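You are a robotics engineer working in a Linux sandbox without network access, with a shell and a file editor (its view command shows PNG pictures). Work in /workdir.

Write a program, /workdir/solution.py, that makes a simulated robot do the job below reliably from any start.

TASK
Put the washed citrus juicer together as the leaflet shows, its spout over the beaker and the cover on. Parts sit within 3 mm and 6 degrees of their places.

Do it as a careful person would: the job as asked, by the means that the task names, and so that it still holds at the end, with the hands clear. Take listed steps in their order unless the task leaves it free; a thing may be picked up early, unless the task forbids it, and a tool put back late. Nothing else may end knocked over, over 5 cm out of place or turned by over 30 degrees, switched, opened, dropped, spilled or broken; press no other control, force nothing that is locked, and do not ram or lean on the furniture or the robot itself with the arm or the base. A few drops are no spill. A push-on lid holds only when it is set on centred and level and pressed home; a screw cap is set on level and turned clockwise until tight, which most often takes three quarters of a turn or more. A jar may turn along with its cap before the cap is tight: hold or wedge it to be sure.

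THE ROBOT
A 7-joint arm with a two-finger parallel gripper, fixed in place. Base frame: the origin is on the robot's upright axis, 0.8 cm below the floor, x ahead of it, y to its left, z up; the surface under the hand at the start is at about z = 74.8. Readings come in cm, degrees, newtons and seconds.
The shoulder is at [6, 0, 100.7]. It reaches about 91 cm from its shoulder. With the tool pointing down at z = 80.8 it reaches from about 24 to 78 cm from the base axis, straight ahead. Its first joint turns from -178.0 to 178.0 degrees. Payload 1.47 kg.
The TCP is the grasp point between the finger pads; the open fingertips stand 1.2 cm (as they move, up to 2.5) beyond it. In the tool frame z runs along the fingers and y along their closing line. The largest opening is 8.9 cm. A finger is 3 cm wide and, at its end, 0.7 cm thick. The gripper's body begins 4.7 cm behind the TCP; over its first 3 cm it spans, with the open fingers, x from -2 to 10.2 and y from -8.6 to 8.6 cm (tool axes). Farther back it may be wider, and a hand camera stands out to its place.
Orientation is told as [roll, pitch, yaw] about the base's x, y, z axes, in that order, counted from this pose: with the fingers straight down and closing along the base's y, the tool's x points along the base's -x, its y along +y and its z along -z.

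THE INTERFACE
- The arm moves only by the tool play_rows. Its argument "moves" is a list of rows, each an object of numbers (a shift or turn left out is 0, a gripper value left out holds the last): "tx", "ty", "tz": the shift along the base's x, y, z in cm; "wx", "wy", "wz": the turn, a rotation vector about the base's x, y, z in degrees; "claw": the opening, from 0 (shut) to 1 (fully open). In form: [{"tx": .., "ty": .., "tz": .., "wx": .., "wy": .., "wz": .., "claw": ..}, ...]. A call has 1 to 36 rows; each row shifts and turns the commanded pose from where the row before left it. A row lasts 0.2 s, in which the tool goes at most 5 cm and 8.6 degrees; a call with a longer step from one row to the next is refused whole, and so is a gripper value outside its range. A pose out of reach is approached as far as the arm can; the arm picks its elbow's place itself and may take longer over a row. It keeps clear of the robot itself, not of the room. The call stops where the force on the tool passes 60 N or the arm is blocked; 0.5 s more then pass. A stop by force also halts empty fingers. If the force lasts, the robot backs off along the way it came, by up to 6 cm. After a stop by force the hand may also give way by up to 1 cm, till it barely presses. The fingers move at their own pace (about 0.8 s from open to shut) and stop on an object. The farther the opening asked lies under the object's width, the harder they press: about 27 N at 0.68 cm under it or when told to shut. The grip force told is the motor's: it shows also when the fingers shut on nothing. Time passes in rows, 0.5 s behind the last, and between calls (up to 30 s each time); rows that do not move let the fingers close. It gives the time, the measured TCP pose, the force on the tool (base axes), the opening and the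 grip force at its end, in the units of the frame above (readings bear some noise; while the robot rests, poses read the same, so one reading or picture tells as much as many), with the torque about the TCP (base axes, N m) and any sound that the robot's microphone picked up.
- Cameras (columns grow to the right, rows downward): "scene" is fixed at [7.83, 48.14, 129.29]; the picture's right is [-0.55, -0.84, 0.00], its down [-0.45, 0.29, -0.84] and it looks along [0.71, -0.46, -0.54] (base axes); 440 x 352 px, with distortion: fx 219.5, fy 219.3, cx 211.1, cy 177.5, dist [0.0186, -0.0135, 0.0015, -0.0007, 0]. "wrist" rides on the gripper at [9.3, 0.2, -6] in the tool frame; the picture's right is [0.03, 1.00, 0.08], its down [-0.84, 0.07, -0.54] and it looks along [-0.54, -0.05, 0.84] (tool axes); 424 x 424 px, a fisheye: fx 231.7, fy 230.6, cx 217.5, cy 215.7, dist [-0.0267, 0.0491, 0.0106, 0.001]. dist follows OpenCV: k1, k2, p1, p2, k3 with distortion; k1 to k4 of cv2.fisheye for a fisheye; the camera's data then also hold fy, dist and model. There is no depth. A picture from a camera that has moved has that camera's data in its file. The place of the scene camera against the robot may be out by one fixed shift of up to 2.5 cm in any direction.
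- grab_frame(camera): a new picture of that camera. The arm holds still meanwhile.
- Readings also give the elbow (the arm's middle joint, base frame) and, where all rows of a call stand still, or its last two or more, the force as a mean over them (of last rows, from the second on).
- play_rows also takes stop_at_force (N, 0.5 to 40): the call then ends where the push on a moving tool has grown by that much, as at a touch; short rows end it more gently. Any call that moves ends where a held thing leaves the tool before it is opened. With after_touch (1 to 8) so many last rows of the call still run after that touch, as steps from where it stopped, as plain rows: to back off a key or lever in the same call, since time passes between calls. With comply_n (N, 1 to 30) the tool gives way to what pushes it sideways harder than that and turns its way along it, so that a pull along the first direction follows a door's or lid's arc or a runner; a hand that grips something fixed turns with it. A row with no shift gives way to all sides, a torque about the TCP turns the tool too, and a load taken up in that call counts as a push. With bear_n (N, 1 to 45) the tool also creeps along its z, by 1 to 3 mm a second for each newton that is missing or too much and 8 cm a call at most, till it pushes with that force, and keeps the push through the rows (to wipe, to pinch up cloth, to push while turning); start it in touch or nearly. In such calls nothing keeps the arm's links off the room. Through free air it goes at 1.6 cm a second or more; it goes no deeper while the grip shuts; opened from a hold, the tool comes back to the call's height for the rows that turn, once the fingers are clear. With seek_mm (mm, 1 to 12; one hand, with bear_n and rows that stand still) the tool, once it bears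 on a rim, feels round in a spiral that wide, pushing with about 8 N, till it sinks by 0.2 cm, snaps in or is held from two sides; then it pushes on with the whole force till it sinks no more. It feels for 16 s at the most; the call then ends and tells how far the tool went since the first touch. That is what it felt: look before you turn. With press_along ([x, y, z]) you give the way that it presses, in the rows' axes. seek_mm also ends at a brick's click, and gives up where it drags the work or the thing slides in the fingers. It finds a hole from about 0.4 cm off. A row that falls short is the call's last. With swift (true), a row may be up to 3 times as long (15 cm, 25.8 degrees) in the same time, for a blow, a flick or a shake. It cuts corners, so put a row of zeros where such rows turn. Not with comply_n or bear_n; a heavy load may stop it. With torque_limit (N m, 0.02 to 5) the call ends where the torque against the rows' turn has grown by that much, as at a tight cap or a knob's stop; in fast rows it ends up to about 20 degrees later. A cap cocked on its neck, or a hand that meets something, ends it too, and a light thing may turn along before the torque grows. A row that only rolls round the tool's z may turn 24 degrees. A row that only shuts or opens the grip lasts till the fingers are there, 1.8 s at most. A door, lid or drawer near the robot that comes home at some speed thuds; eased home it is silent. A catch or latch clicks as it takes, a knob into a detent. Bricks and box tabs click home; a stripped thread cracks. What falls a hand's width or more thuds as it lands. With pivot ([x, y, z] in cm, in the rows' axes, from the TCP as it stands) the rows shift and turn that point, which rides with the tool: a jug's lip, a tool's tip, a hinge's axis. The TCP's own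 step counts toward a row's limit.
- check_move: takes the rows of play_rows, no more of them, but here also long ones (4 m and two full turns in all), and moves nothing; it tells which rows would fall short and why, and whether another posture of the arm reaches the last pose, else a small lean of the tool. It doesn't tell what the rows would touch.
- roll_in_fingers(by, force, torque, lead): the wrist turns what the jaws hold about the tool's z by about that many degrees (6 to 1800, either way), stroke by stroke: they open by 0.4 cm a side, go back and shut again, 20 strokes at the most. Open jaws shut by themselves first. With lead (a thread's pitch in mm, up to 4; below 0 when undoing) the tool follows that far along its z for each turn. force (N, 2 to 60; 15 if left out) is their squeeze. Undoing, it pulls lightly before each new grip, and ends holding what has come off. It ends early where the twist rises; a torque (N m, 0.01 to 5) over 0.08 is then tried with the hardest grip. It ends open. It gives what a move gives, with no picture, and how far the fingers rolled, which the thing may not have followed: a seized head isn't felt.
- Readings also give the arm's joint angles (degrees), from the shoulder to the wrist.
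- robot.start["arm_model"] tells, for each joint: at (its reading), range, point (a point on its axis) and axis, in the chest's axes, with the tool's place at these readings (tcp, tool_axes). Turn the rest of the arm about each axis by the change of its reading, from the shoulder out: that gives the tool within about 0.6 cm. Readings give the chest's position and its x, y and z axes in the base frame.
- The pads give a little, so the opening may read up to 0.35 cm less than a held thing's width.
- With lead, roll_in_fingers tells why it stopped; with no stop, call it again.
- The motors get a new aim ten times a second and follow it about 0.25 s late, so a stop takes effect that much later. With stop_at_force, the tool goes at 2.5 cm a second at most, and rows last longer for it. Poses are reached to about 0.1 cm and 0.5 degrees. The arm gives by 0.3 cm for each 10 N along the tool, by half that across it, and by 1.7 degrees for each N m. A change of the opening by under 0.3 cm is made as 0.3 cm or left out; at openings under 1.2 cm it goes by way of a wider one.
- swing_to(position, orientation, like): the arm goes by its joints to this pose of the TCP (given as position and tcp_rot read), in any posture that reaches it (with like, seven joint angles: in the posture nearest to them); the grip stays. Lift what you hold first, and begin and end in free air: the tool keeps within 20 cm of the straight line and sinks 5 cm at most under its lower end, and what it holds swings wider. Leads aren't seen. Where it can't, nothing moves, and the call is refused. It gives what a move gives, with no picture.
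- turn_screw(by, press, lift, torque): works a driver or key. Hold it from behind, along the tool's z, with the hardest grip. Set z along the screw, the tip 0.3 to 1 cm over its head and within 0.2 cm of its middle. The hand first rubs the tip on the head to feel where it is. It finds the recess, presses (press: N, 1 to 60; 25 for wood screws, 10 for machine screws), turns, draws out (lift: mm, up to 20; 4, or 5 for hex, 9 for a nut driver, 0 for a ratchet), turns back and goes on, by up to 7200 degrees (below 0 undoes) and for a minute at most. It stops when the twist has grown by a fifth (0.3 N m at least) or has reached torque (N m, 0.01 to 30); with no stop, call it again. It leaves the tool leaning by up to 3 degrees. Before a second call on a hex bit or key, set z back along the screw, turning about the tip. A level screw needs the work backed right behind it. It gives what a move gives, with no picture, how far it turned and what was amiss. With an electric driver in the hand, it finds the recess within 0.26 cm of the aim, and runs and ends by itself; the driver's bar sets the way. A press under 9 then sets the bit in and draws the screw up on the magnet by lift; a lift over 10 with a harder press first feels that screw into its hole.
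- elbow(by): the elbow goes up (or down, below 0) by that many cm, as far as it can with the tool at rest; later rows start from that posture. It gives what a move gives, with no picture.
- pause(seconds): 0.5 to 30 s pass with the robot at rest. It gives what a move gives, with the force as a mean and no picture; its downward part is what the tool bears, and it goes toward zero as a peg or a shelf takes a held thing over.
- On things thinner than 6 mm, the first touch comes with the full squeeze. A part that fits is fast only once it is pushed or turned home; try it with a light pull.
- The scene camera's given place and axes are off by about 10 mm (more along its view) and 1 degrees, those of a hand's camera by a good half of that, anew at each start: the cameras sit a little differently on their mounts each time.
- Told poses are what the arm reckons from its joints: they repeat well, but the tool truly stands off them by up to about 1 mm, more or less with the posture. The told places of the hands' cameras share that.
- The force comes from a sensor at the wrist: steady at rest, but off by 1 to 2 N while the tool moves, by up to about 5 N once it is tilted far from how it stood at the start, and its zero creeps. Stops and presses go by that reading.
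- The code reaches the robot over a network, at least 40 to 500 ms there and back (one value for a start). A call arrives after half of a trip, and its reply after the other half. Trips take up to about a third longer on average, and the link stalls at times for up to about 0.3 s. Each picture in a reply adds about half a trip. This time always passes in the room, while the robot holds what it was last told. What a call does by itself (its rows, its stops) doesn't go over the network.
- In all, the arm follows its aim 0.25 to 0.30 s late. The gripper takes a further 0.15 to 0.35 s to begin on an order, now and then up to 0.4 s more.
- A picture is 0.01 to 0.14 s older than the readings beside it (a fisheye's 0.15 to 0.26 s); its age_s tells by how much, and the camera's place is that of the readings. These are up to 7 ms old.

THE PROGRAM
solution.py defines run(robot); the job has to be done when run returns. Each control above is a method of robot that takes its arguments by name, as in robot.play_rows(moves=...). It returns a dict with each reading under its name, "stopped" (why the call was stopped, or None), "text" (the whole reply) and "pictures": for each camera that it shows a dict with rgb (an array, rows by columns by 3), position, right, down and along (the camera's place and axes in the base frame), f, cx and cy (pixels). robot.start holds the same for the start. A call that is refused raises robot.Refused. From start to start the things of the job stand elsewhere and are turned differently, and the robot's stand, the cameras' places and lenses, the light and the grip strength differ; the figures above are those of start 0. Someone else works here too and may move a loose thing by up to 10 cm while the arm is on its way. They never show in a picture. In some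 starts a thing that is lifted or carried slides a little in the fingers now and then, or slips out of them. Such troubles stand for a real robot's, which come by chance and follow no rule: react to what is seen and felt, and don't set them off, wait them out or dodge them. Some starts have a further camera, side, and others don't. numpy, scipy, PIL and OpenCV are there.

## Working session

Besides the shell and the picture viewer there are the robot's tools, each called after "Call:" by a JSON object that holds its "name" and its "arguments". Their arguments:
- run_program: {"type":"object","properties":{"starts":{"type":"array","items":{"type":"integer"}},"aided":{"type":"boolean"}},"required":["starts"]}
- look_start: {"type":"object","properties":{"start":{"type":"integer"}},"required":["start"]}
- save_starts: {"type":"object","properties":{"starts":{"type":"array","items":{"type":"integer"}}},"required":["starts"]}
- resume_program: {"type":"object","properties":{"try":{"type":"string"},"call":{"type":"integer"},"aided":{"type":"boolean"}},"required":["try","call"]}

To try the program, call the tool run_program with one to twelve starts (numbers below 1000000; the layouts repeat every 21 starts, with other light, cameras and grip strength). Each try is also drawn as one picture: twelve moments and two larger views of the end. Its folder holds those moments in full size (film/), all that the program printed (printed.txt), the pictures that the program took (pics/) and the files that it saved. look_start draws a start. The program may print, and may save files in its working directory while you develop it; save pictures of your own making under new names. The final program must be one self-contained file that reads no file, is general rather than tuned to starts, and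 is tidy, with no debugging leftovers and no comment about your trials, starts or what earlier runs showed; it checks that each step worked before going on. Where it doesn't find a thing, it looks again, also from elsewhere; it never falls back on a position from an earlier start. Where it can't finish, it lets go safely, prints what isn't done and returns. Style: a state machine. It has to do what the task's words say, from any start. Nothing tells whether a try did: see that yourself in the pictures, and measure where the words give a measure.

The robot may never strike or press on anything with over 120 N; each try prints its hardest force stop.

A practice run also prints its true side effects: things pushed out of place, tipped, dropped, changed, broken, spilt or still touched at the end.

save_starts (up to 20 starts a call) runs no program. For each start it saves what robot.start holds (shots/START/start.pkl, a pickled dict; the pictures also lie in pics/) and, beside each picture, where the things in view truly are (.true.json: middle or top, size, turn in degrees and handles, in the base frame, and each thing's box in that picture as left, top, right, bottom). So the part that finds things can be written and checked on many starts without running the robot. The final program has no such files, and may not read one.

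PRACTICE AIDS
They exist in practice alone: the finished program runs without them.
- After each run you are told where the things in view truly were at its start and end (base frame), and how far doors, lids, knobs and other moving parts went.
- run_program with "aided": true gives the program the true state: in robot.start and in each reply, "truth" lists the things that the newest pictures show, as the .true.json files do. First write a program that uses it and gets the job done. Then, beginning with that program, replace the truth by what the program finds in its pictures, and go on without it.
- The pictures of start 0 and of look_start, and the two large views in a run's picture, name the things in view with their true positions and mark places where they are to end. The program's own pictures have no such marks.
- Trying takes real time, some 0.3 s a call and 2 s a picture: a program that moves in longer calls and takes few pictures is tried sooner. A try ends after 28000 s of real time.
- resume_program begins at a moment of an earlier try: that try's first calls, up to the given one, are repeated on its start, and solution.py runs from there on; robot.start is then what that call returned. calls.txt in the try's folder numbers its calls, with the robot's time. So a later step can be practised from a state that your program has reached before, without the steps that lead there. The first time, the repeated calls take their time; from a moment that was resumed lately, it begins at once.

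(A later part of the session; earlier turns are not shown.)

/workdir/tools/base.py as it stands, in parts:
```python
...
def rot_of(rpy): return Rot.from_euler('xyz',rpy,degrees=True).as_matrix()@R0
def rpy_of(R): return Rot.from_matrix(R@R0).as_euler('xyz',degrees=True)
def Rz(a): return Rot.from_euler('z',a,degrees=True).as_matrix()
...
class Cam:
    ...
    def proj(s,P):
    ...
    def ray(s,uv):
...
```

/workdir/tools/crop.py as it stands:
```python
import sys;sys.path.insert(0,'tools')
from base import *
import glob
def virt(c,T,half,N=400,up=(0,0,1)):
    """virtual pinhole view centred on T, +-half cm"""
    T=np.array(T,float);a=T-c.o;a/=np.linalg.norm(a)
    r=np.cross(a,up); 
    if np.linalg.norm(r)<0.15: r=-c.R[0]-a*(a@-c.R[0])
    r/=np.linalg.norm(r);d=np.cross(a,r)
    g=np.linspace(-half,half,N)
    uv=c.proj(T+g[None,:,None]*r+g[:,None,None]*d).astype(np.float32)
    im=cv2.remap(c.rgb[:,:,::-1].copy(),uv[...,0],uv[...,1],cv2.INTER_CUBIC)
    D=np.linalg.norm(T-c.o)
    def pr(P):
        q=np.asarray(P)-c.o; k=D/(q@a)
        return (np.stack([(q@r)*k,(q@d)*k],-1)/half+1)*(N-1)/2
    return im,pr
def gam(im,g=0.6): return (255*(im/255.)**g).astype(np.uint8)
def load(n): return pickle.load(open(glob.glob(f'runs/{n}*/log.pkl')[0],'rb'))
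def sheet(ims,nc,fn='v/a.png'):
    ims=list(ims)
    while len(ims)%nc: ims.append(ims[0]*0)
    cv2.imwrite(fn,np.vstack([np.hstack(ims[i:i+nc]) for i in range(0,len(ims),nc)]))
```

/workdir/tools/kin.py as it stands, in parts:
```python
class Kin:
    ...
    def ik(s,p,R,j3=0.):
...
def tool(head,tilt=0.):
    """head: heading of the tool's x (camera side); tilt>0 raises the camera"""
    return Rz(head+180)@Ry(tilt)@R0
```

View /workdir/v/a.png

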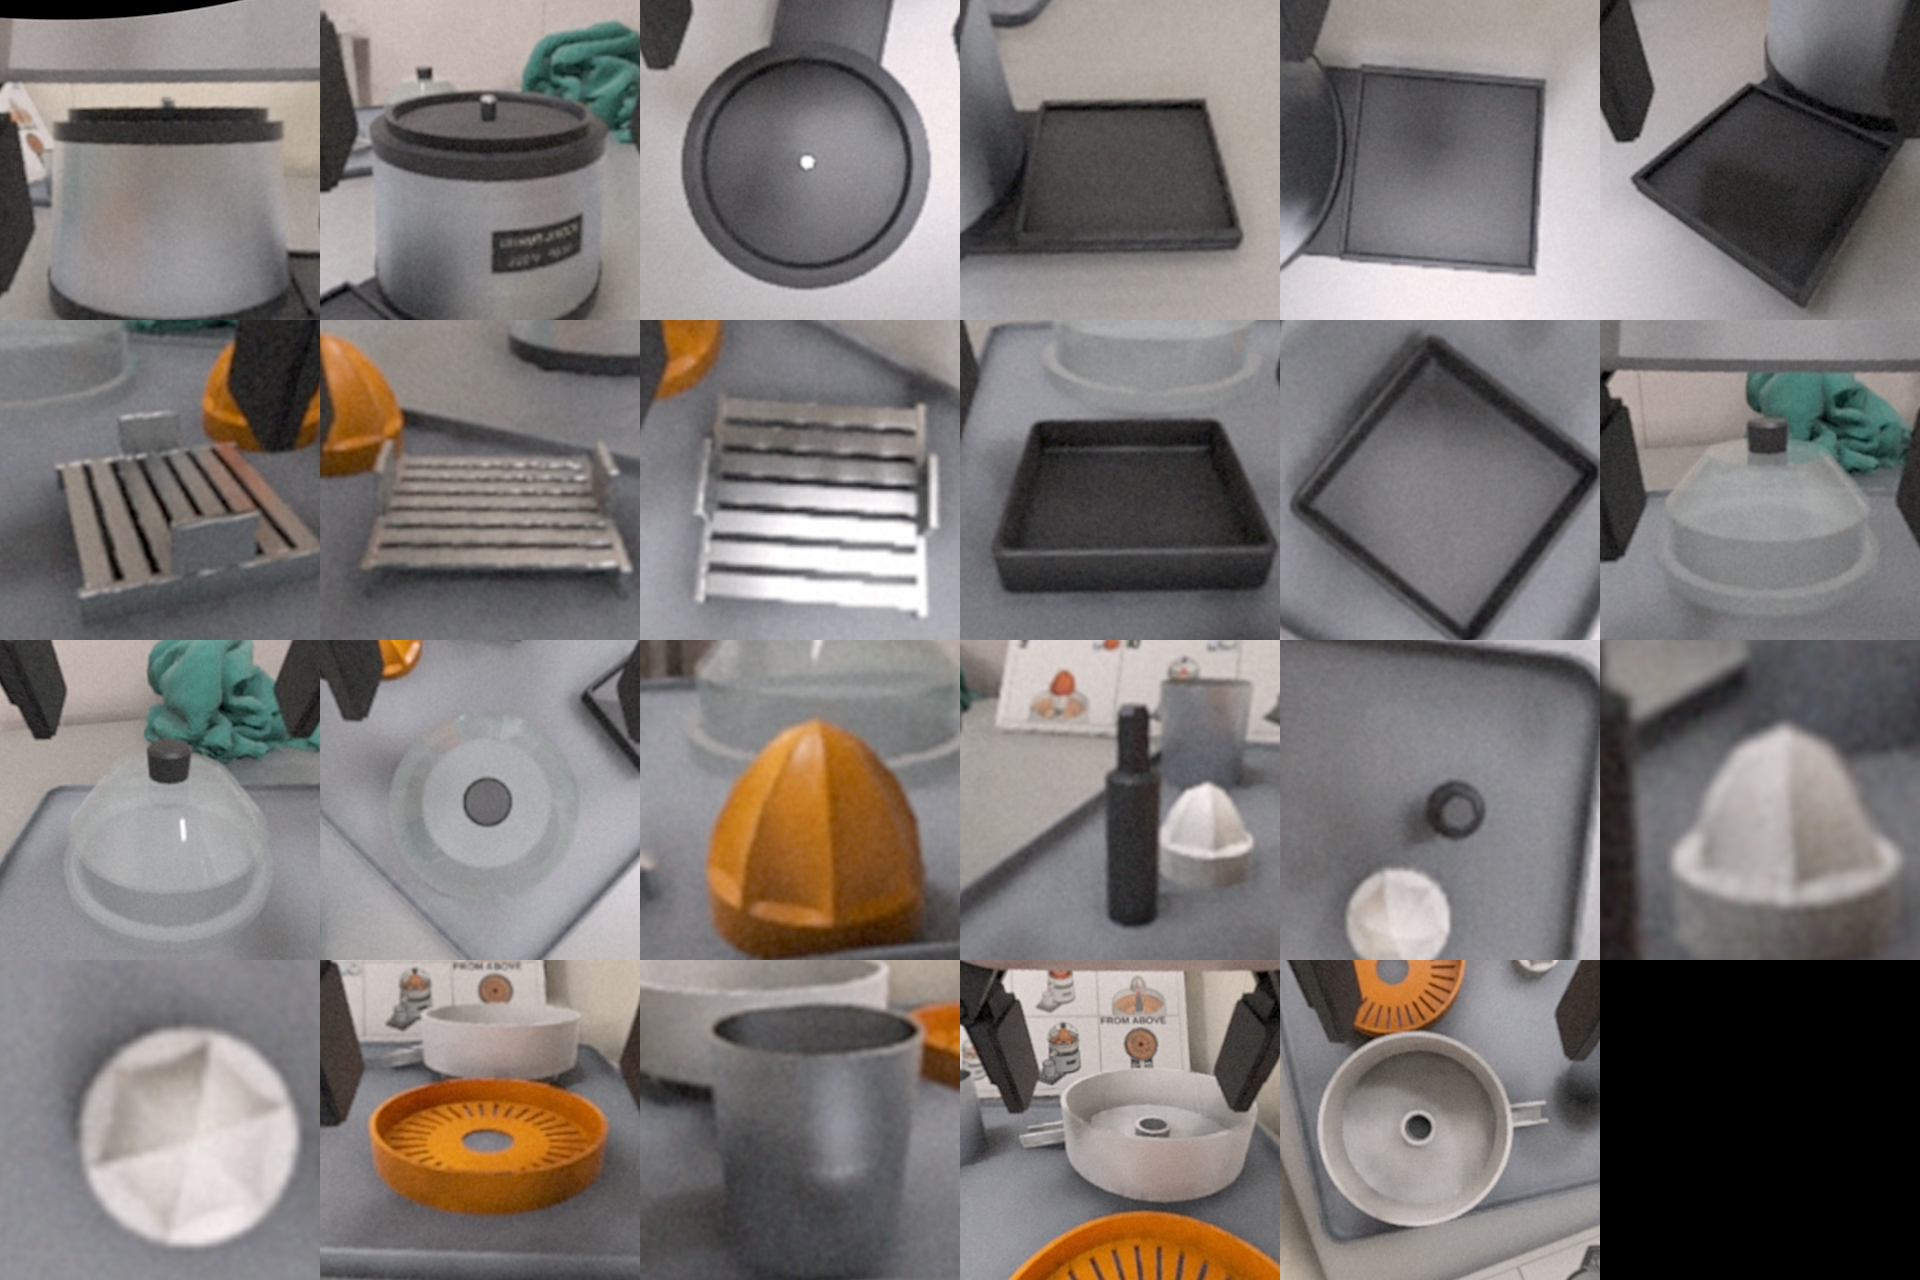

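```bash
cd /workdir; cat > tools/geo.py <<'E'
# development-only: free-geometry bundle adjustment
import sys;sys.path.insert(0,'tools')
from crop import *
from scipy.spatial import ConvexHull
from scipy.ndimage import map_coordinates, gaussian_filter1d
import copy
def ring(r,z,n=72,a0=0):
    a=np.radians(a0)+np.arange(n)*2*np.pi/n; return np.c_[r*np.cos(a),r*np.sin(a),np.full(n,z)]
def lathe(*prof,n=72,a0=0): return np.vstack([ring(r,z,n,a0) for r,z in prof])
def box(x0,x1,y0,y1,z0,z1): return np.array([[x,y,z] for x in(x0,x1) for y in(y0,y1) for z in(z0,z1)],float)
def tip(w): return 1.2+np.sqrt(5.5**2-(w/2-.9)**2)-4.204
def planes(V): return np.unique(ConvexHull(V).equations.round(5),axis=0)
def hits(E,o,P,m=0.):
    a=E[:,:3]@o+E[:,3]-m; b=(P-o)@E[:,:3].T; b=np.where(abs(b)<1e-9,1e-9,b); t=-a/b
    t0=np.where(b<0,t,0).max(1); t1=np.where(b>0,t,1e9).min(1)
    return np.where(t0<t1,t0,np.inf)
def mount(e,x):
    c=Cam(e['pic']);Rt=rot_of(e['rot'])
    c.o=c.o+Rt@x[:3]; c.R=c.R@Rot.from_rotvec(Rt@np.radians(x[3:6])).as_matrix().T
    if len(x)>6: c.f=c.f*(1+x[6]/100)
    return c
def chan(rgb,t):
    f=rgb.astype(np.float32)
    if t=='orange': return f[...,0]-f[...,2]
    return f.mean(2)*(-1 if t=='dark' else 1)
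def sil(V,o,step):
    a=V.mean(0)-o;a/=np.linalg.norm(a);u=np.cross(a,[.3,.5,.81]);u/=np.linalg.norm(u);v=np.cross(a,u)
    q=V-o;g=np.c_[q@u,q@v]/(q@a)[:,None]
    h=ConvexHull(g).vertices;h2=np.roll(h,-1)
    L=np.linalg.norm(g[h2]-g[h],axis=1);C=np.r_[0,np.cumsum(L)];s=np.arange(step/2,C[-1],step)
    k=np.searchsorted(C,s)-1
    return h[k],h2[k],(s-C[k])/L[k]
def world(V,pose): return V@Rz(pose[3]).T+pose[:3]
def fingers(e):
    w=e['grip'];Rt=rot_of(e['rot']);p=np.array(e['pos']);o=[]
    for s in(-1,1):
        o.append(np.vstack([box(-1.6,1.6,s*w/2,s*(w/2+.9),-4,tip(w)),box(-1.6,1.6,s*w/2,s*(w/2+2.5),-5,-3.5)])@Rt.T+p)
    o.append(box(-2,2.2,-9,9,-12,-3.5)@Rt.T+p)
    return [planes(v) for v in o]
def assoc(e,c,pieces,k,occ=()):
    out=[];EE=[planes(V) if np.ptp(V[:,2])>1e-6 else None for V,t in pieces];F=fingers(e)+list(occ)
    for i,(V,t) in enumerate(pieces):
        if t is None: continue
        d=V-c.o; a=d.mean(0)
        if (d@a).min()<=0.1*np.linalg.norm(a) or a@c.R[2]<0.55*np.linalg.norm(a): continue
        i0,i1,f=sil(V,c.o,0.012);P=V[i0]+(V[i1]-V[i0])*f[:,None]
        uv=c.proj(P);tg=c.proj(P+(V[i1]-V[i0])*.01)-uv;tg/=np.linalg.norm(tg,axis=1)[:,None];n=np.c_[tg[:,1],-tg[:,0]]
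        ok=(uv.min(1)>5)&(uv.max(1)<418)&(np.linalg.norm(uv-c.c,axis=1)<235)
        Pout=c.o+c.ray(uv+2.5*n)*np.linalg.norm(P-c.o,axis=1)[:,None]
        for j,E in enumerate(EE):
            if j!=i and E is not None and EE[i] is not None:
                ok&=hits(E,c.o,P,-.03)>.99
                if pieces[j][1]==t: ok&=np.isinf(hits(E,c.o,Pout))
        for E in F: ok&=hits(E,c.o,P,.15)>1
        if ok.sum()<3: continue
        i0,i1,f,uv,n,tg=[x[ok] for x in(i0,i1,f,uv,n,tg)]
        s=np.arange(-k-1,k+1.01,.25);I=chan(c.rgb,t)
        pr=sum(map_coordinates(I,(uv[:,None]+n[:,None]*s[None,:,None]+tg[:,None]*w)[...,::-1].transpose(2,0,1),order=1) for w in(-1,0,1))/3
        g=-gaussian_filter1d(pr,2.4,axis=1,order=1,mode='nearest')*4
        if t=='any': g=abs(g)
        j=(g*np.exp(-.5*(s/k)**2))[:,3:-3].argmax(1)+3;r=np.arange(len(j));a,b,cc=g[r,j-1],g[r,j],g[r,j+1]
        off=s[j]+.25*np.clip((a-cc)/(2*(a-2*b+cc)-1e-9),-2,2)
        w=np.clip((b-2)/5,0,1)
        out.append((i,i0,i1,f,uv+n*off[:,None],n,w))
    return out
def solve(objs,x,ks=(8,5,3,2,2),fixcam=False,verbose=True):
    """objs: list of dict(name,fn,g(dict),pose,views,fix)"""
    x=np.array(x,float)
    for k in ks:
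        n0=len(x);idx=[];N=n0
        for o in objs: idx.append(N);N+=4+len(o['g'])
        H=np.zeros((N,N));b=np.zeros(N);st=[]
        for o,i0 in zip(objs,idx):
            keys=list(o['g']);v=np.r_[o['pose'],[o['g'][q] for q in keys]]
            def mk(v): return [(world(V,v[:4]),t) for V,t in o['fn'](**dict(zip(keys,v[4:])))]
            pcs=mk(v);dp=[mk(v+1e-3*np.eye(len(v))[j]) for j in range(len(v))];rr=[]
            for e in o['views']:
                c=mount(e,x);A=assoc(e,c,pcs,k)
                if not A: continue
                def res(c,pcs): return np.concatenate([((c.proj(pcs[i][0][a]+(pcs[i][0][bb]-pcs[i][0][a])*f[:,None])-q)*n).sum(1) for i,a,bb,f,q,n,w in A])
                r=res(c,pcs);w=np.concatenate([a[-1] for a in A]);w=w/(1+(r/(k*.25))**2)
                J=np.array([res(mount(e,x+1e-3*np.eye(n0)[j]),pcs)-r for j in range(n0)]+[res(c,p)-r for p in dp]).T/1e-3
                ii=np.r_[np.arange(n0),i0+np.arange(len(v))]
                H[np.ix_(ii,ii)]+=J.T@(J*w[:,None]);b[ii]-=J.T@(r*w);rr.append(np.sqrt((w*r*r).sum()/(w.sum()+1e-9)))
            names=['x','y','z','yaw']+keys
            for j,q in enumerate(names): H[i0+j,i0+j]+=1e9 if q in o.get('fix',()) or (j>3 and k>5) else (0.1 if j==3 else 100)
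            st.append((o['name'],np.round(rr,2)))
        H[np.arange(n0),np.arange(n0)]+=1e10 if fixcam else 5
        d=np.linalg.solve(H,b);x+=d[:n0]
        for o,i0 in zip(objs,idx):
            o['pose']=o['pose']+d[i0:i0+4]
            for j,q in enumerate(o['g']): o['g'][q]+=d[i0+4+j]
    if verbose:
        print('cam',x.round(3))
        for o,s in zip(objs,st): print(o['name'],np.round(o['pose'],2),{q:round(float(v),2) for q,v in o['g'].items()},s[1])
    return x
def draw(o,x,half,N=320,zc=None):
    ims=[];pcs=[(world(V,o['pose']),t) for V,t in o['fn'](**o['g'])]
    A=np.vstack([p[0] for p in pcs]);T=(A.max(0)+A.min(0))/2
    for e in o['views']:
        c=mount(e,x);im,pr=virt(c,T,half,N);im=gam(im,.7)
        for i,a,b,f,q,n,w in assoc(e,c,pcs,2):
            V=pcs[i][0]
            for p,ww in zip(pr(V[a]+(V[b]-V[a])*f[:,None]),w): cv2.circle(im,(int(round(p[0])),int(round(p[1]))),1,(0,255,0) if ww>.5 else(0,0,255),-1)
        ims.append(im)
    return ims
E
cat > tools/g1.py <<'E'
from geo import *
L=load('005')+load('006')
def V(*n): return [e for e in L if e['tag'] in n]
def motor(rb,zb,rc,z0,z1,rr,zr,hw,ye,zt):
    return [(lathe((rb,0),(rb,zb)),'dark'),(lathe((rb-.1,zb),(rc-.1,z0)),None),(lathe((rc,z0),(rc,z1)),'dark'),(lathe((rr,z1),(rr,zr)),'dark'),(box(-hw,hw,-ye,-ye+2*hw,0,zt),'dark'),]
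def strainer(r0,r1,h,rh,zh): return [(lathe((r0,0),(r1,h)),'orange'),(ring(rh,zh),'any')]
def pan(a,h): return [(box(-a,a,-a,a,0,h),'dark')]
def shaft(r,h,h1,rh,h2,h3,rt): return [(lathe((r,0),(r,h),(rh,h1)),'dark'),(lathe((rh,h1),(rh,h2),(rt,h3),n=6),'dark')]
objs=[dict(name='motor',fn=motor,g=dict(rb=6.8,zb=.8,rc=6.3,z0=9,z1=9.9,rr=5.6,zr=10.4,hw=4.3,ye=15.4,zt=.8),pose=np.array([51.7,6.17,74.8,-77]),views=V('motor','tongue')),
dict(name='strainer',fn=strainer,g=dict(r0=5.6,r1=5.7,h=1.8,rh=1.3,zh=.1),pose=np.array([57.8,-26.8,75.2,0]),views=V('pulp strainer'),fix=['yaw']),
dict(name='pan',fn=pan,g=dict(a=3.85,h=1.7),pose=np.array([52.6,46.3,75.2,-17]),views=V('drip pan')[2:]+V('drip grid')),
dict(name='shaft',fn=shaft,g=dict(r=.85,h=4.8,h1=5.1,rh=.5,h2=6.6,h3=6.8,rt=.4),pose=np.array([55.8,-14,75.2,106]),views=V('drive shaft','small reamer'))]
x=solve(objs,np.zeros(7),ks=(12,12,8,8,5,5,3,3,2,2,2))
pickle.dump(x,open('v/x0.pkl','wb'))
sheet(draw(objs[0],x,13)[3:]+draw(objs[1],x,7)[2:]+draw(objs[2],x,6)[:3]+draw(objs[3],x,4.2),6)
E
cd /workdir; time PYTHONPATH=tools python3 tools/g1.py
```

```text
Traceback (most recent call last):
  File "/workdir/tools/g1.py", line 1, in <module>
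    from geo import *
  File "/workdir/tools/geo.py", line 3, in <module>
    from crop import *
  File "/workdir/tools/crop.py", line 2, in <module>
    from base import *
  File "/workdir/tools/base.py", line 1, in <module>
    import numpy as np, cv2, pickle, json, time
ModuleNotFoundError: No module named 'cv2'

real	0m0.124s
user	0m0.148s
sys	0m0.026s
```

View /workdir/v/a.png

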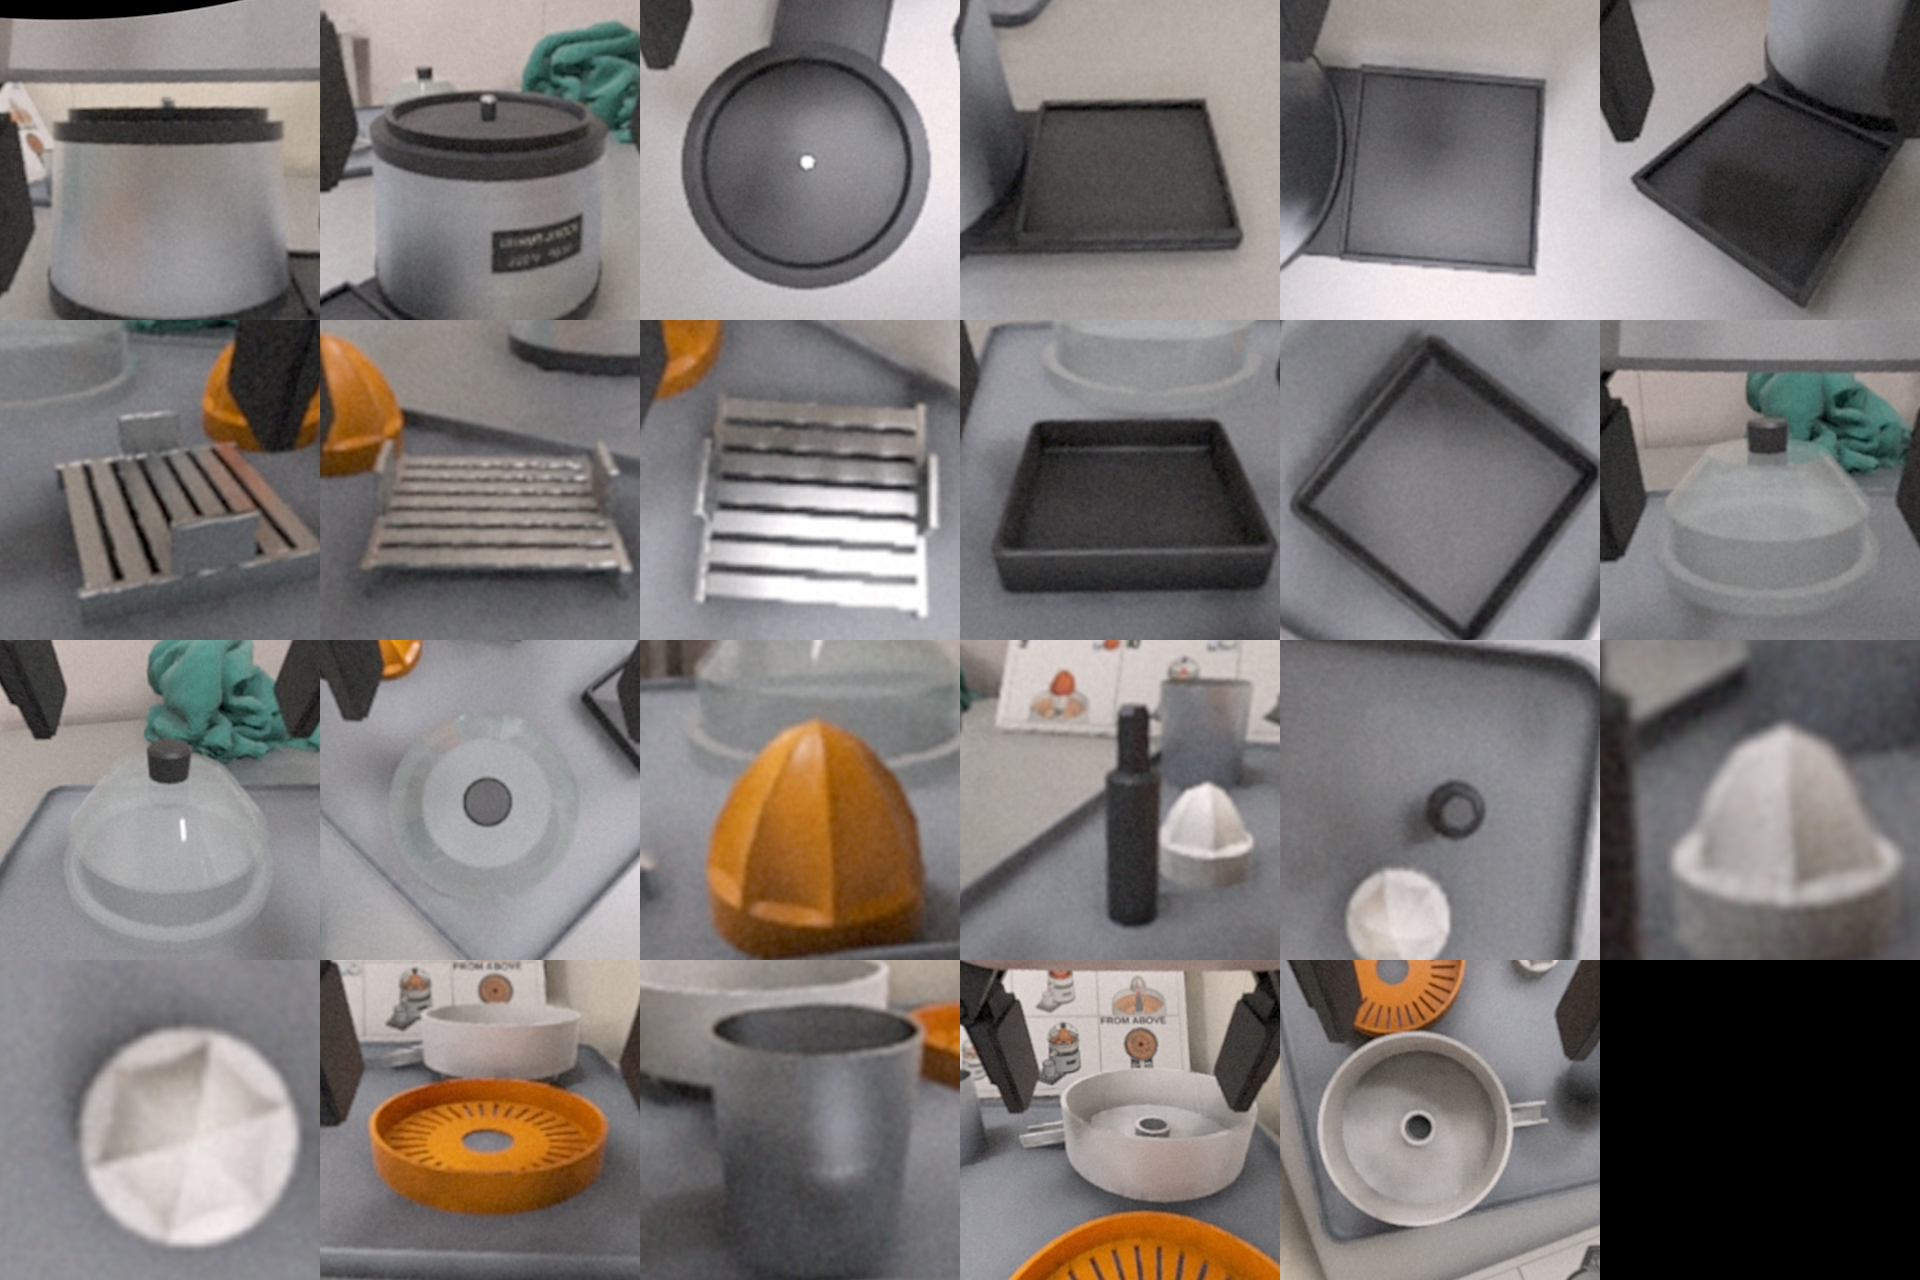

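```bash
cd /workdir; time python3 tools/g1.py
```

```text
cam [-0.134  0.421 -0.589  0.101  0.463  0.016  0.634]
motor [ 51.72   6.11  75.13 -77.25] {'rb': 6.77, 'zb': 1.43, 'rc': 6.25, 'z0': 8.6, 'z1': 9.45, 'rr': 6.08, 'zr': 9.68, 'hw': 4.32, 'ye': 15.44, 'zt': 0.72} [0.47 0.37 0.45 0.41 0.31 0.32 0.44 0.47 0.55 0.42 0.43 0.36]
strainer [ 57.82 -26.83  75.07  -0.  ] {'r0': 5.68, 'r1': 5.72, 'h': 1.8, 'rh': 1.34, 'zh': 0.31} [0.23 0.22 0.28 0.32]
pan [ 52.65  46.26  75.2  -17.33] {'a': 3.79, 'h': 1.55} [0.43 0.42 0.79 0.56 0.57 0.49 0.51 0.48 0.55]
shaft [ 55.83 -13.96  75.08 127.77] {'r': 0.82, 'h': 4.76, 'h1': 4.92, 'rh': 0.51, 'h2': 6.63, 'h3': 6.73, 'rt': 0.37} [0.31 0.45 0.34 1.03 0.27 0.8  0.51 0.67 0.3  0.74]
real	0m6.689s
user	0m6.369s
sys	0m0.477s
```

View /workdir/v/a.png

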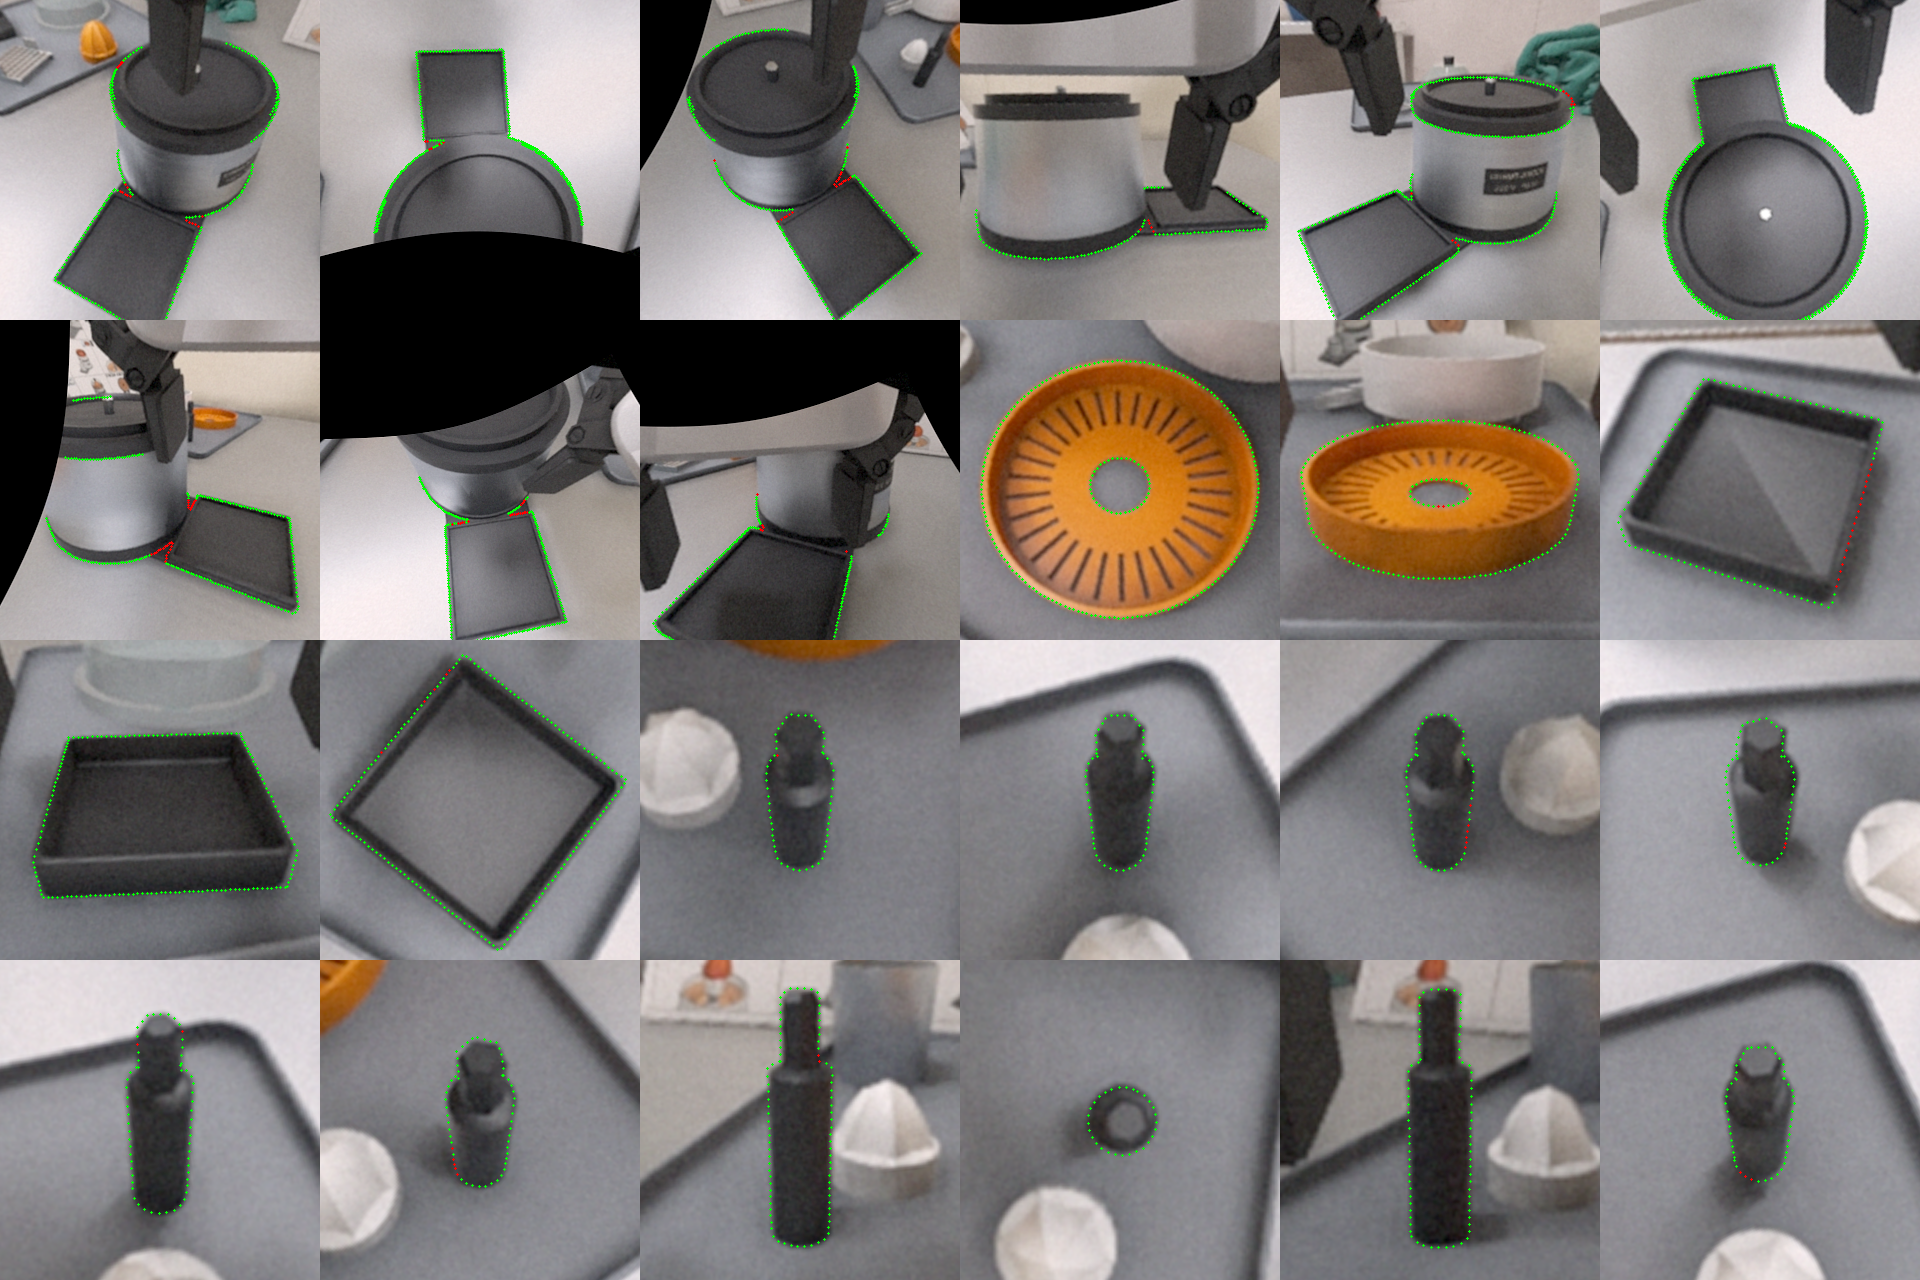

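```bash
cd /workdir; cat >> tools/geo.py <<'E'
def plane_view(c,O,u,v,ur,vr,N=480,tick=1.,g=.7):
    """picture on the plane O+a*u+b*v, a in ur, b in vr (up)"""
    O,u,v=[np.array(q,float) for q in(O,u,v)]
    a=np.linspace(*ur,N);b=np.linspace(vr[1],vr[0],N)
    uv=c.proj(O+a[None,:,None]*u+b[:,None,None]*v).astype(np.float32)
    im=gam(cv2.remap(c.rgb[:,:,::-1].copy(),uv[...,0],uv[...,1],cv2.INTER_CUBIC),g)
    for aa in np.arange(np.ceil(ur[0]/tick),ur[1]/tick)*tick:
        for bb in np.arange(np.ceil(vr[0]/tick),vr[1]/tick)*tick:
            X=int(round((aa-ur[0])/(ur[1]-ur[0])*(N-1)));Y=int(round((vr[1]-bb)/(vr[1]-vr[0])*(N-1)))
            cv2.circle(im,(X,Y),1,(0,0,255) if abs(aa)<1e-6 or abs(bb)<1e-6 else (255,255,0) if abs(aa%5)<1e-6 or abs(bb%5)<1e-6 else (0,255,0),-1)
    return im
def side(c,O,half,z0,**k):
    d=np.array(O)-c.o;u=np.array([d[1],-d[0],0]);u/=np.linalg.norm(u)
    return plane_view(c,O,u,[0,0,1],(-half,half),(z0,z0+2*half),**k)
E
cat > tools/g2.py <<'E'
from geo import *
L=load('006');L5=load('005');x=pickle.load(open('v/x0.pkl','rb'))
C=[mount(e,x) for e in L]
M=[51.72,6.11,74.8];R=Rz(-77.25)
G=Rz(-163)
ims=[side(C[0],M,7.5,-2),side(C[1],M,2,8.5,tick=.5),plane_view(C[2],np.add(M,[0,0,10.2]),R[:,0],R[:,1],(-7,7),(-7,7)),plane_view(C[4],np.add(M,[0,0,1]),R[:,0],R[:,1],(-5.5,5.5),(-16,-5)),
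side(C[14],[60,27.5,75.2],3.2,-1,tick=.5),side(C[17],[60,-15.5,75.2],2.5,-1,tick=.5),side(C[11],[65.8,40.3,75.2],7.5,-4),side(C[19],[71.1-1.95*np.sin(np.radians(171)),-26.3+1.95*np.cos(np.radians(171)),75.2],11,-8),
plane_view(mount(L5[7],x),[50.5,33.9,75.2+1.1],G[:,0],G[:,1],(-4.5,4.5),(-4.5,4.5)),plane_view(mount(L5[8],x),[50.5,33.9,75.2+1.1],G[:,0],G[:,1],(-4.5,4.5),(-4.5,4.5)),
plane_view(C[6],np.array([50.5,33.9,75.2])+3.5*G[:,0],G[:,1],[0,0,1],(-4,4),(-2,6),tick=.5),
plane_view(mount(L5[1],x),np.add(M,[0,0,11.2]),R[:,0],R[:,1],(-1,1),(-1,1),tick=.5)]
sheet(ims,4)
E
python3 tools/g2.py
```

```text
(no output)
```

View /workdir/v/a.png

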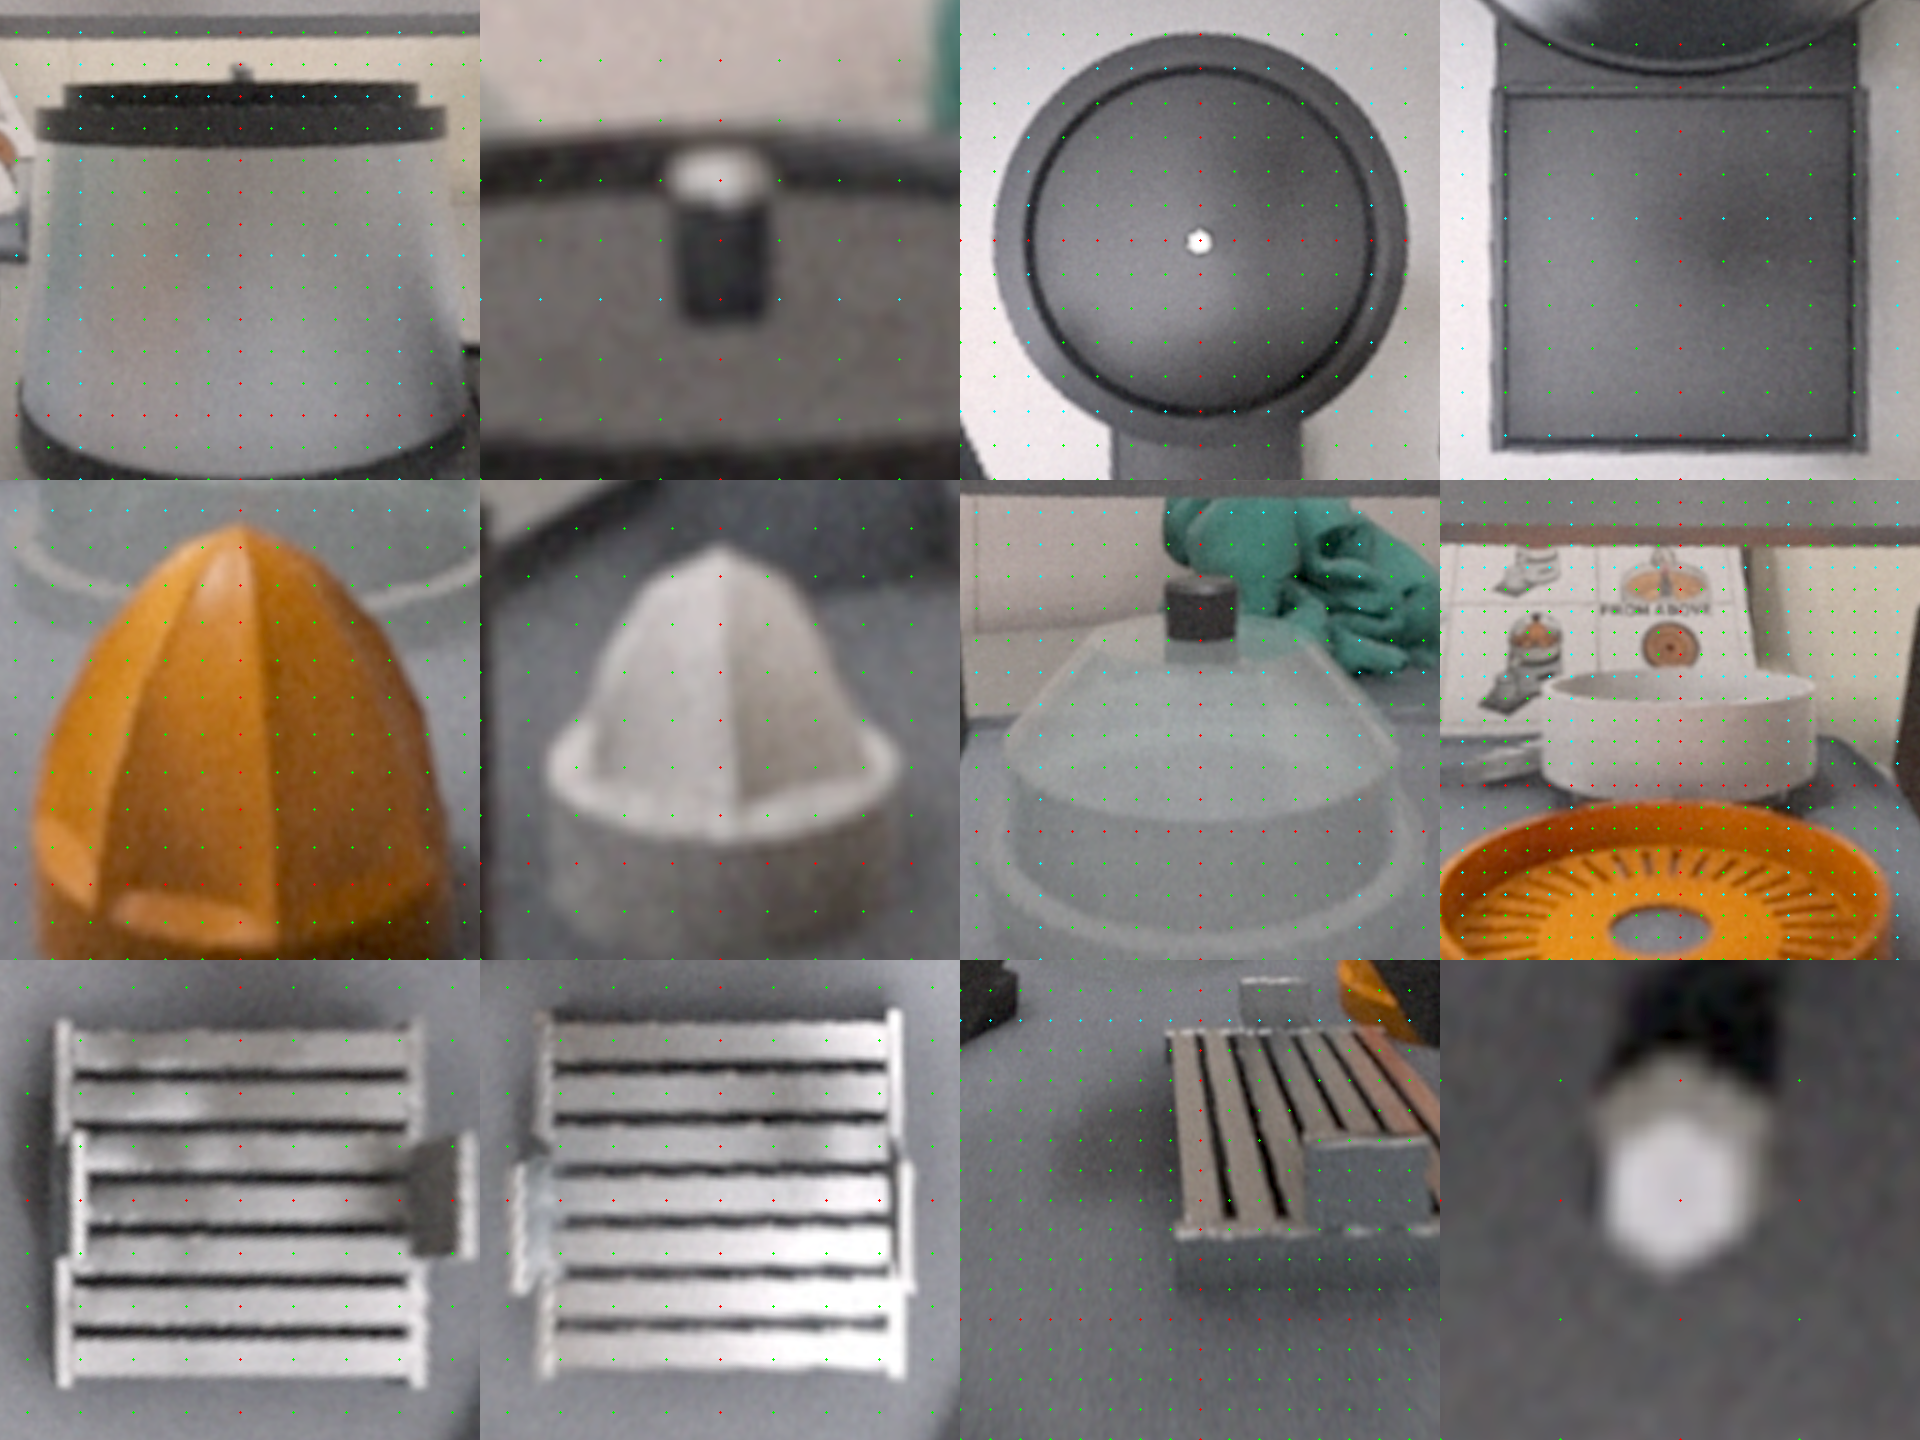

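```bash
cd /workdir; cat > tools/mv.py <<'E'
np.set_printoptions(suppress=True,precision=2,linewidth=200)
def tip(w): return 1.2+np.sqrt(5.5**2-(w/2-.9)**2)-4.204
class Arm:
    def __init__(s,robot):
        s.r=robot; s.last=robot.start; s.sync(); s.log=[]; s.K=Kin(robot.start)
        s.truth={}; s.upd(s.last)
    def upd(s,r):
        if 'position' in r: s.last=r
        for x in r.get('truth') or []: s.truth[x['name']]=x
        return r
    @property
    def m(s): return np.array(s.last['position'],float)
    @property
    def F(s): return np.array(s.last['contact_force'],float)
    def sync(s):
        s.p=np.array(s.last['position'],float); s.R=rot_of(s.last['tcp_rot'])
    def st(s,tag=''):
        r=s.last;print(tag,'t',r['time'],r['position'],r['tcp_rot'],'F',r['contact_force'],'T',r['torque'],'w',r['grip_width'],r['gripper_force'],r['stopped'] or '',{k:v for k,v in r.items() if k not in s.r.start and 'joints allow' not in k} or '')
    def go(s,p=None,R=None,claw=None,step=4.5,ang=8.,n=None,**kw):
        if R is None: R=s.R
        if p is None: p=s.p
        p=np.array(p,float)
        d=p-s.p; w=Rot.from_matrix(R@s.R.T).as_rotvec(degrees=True)
        n=n or max(1,int(np.ceil(max(np.linalg.norm(d)/step,np.linalg.norm(w)/ang))))
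        rows=[dict(tx=d[0]/n,ty=d[1]/n,tz=d[2]/n,wx=w[0]/n,wy=w[1]/n,wz=w[2]/n) for _ in range(n)]
        if claw is not None: rows[0]['claw']=claw
        for i in range(0,len(rows),36):
            r=s.upd(s.r.play_rows(moves=[{k:round(float(v),5) for k,v in x.items()} for x in rows[i:i+36]],**kw))
            if r['stopped'] or 'out of reach' in r['text']: break
        if r['stopped'] or 'out of reach' in r['text'] or 'bear_n' in kw or 'comply_n' in kw:
            s.sync()
            if not kw: s.st('UNEXPECTED')
        else: s.p,s.R=p,R
        return r
    def dz(s,z,**k): return s.go(s.p+[0,0,z],**k)
    def grip(s,w): return s.go(claw=min(1,max(0,w/8.9)))
    def swing(s,p,R,like=True):
        p=np.array(p,float);kw={}
        if like:
            for j3 in (0,30,-30,60,-60):
                q=s.K.ik(p,R,j3)
                if q is not None and abs(q[6])<170: kw=dict(like=[float(x) for x in q]);break
        r=s.upd(s.r.swing_to(position=[float(x) for x in p],orientation=[float(x) for x in rpy_of(R)],**kw)); s.p,s.R=p,R
        if r['stopped']: s.sync();s.st('SWING')
        return r
    def pic(s,tag,cam='wrist'):
        r=s.upd(s.r.grab_frame(camera=cam))
        s.log.append(dict(tag=tag,cam=cam,pic=r['pictures'][cam],pos=s.last['position'],rot=s.last['tcp_rot'],grip=s.last['grip_width'],truth=dict(s.truth)))
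        return Cam(r['pictures'][cam])
    def tr(s,n):
        t=s.truth[n];print('   truth',n,t['centre'],t['yaw'],t['tilt'],t['foot_top_z'])
    def save(s): pickle.dump(s.log,open('log.pkl','wb'))
E
cat > tools/e1.py <<'E'
def run(robot):
  a=Arm(robot)
  try:
    T=dict(a.truth);sc=Cam(robot.start['pictures']['scene'])
    for n,w,zt,head,op in (('drive shaft',0.95,5.3,-50,3.0),('small reamer',3.6,0.2,-110,5),('large reamer',5.5,.2,-100,7)):
        c=np.array(T[n]['centre']);R=tool(head)
        a.swing([c[0],c[1],97],R);p=np.array([c[0],c[1],75.2+zt+tip(w)])
        a.go(p+[0,0,5],claw=op/8.9);a.go(p,step=1);a.st('at');a.grip(w-.7);a.st('grip');a.pic(n);a.tr(n)
        a.dz(18);a.pic(n);a.tr(n);a.st('up')
        z=-sc.R[2];x=np.array([0,0,1.]);x-=z*(x@z);x/=np.linalg.norm(x);Rv=np.c_[x,np.cross(z,x),z]
        try:
            a.swing([45,35,112],tool(80,50))
            a.swing(sc.o+sc.R[2]*(18+p[2]-75.2),Rv,like=False);print(a.last['joint angles'])
            a.go(sc.o+sc.R[2]*(7+p[2]-75.2),step=1.5);a.pic(n,'scene')
            a.go(a.p+sc.R[0]*2.5,step=1.5);a.pic(n,'scene')
            a.go(sc.o+sc.R[2]*(18+p[2]-75.2))
        except robot.Refused as e: print(e)
        a.swing([45,35,112],tool(80,50))
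        a.swing([c[0],c[1],97],R);a.go(p+[0,0,1]);a.dz(-2,step=.1,stop_at_force=3);a.st('down');a.grip(op);a.dz(18)
  finally: a.save()
E
cat tools/base.py tools/kin.py tools/mv.py tools/e1.py > solution.py
```

```text
(no output)
```

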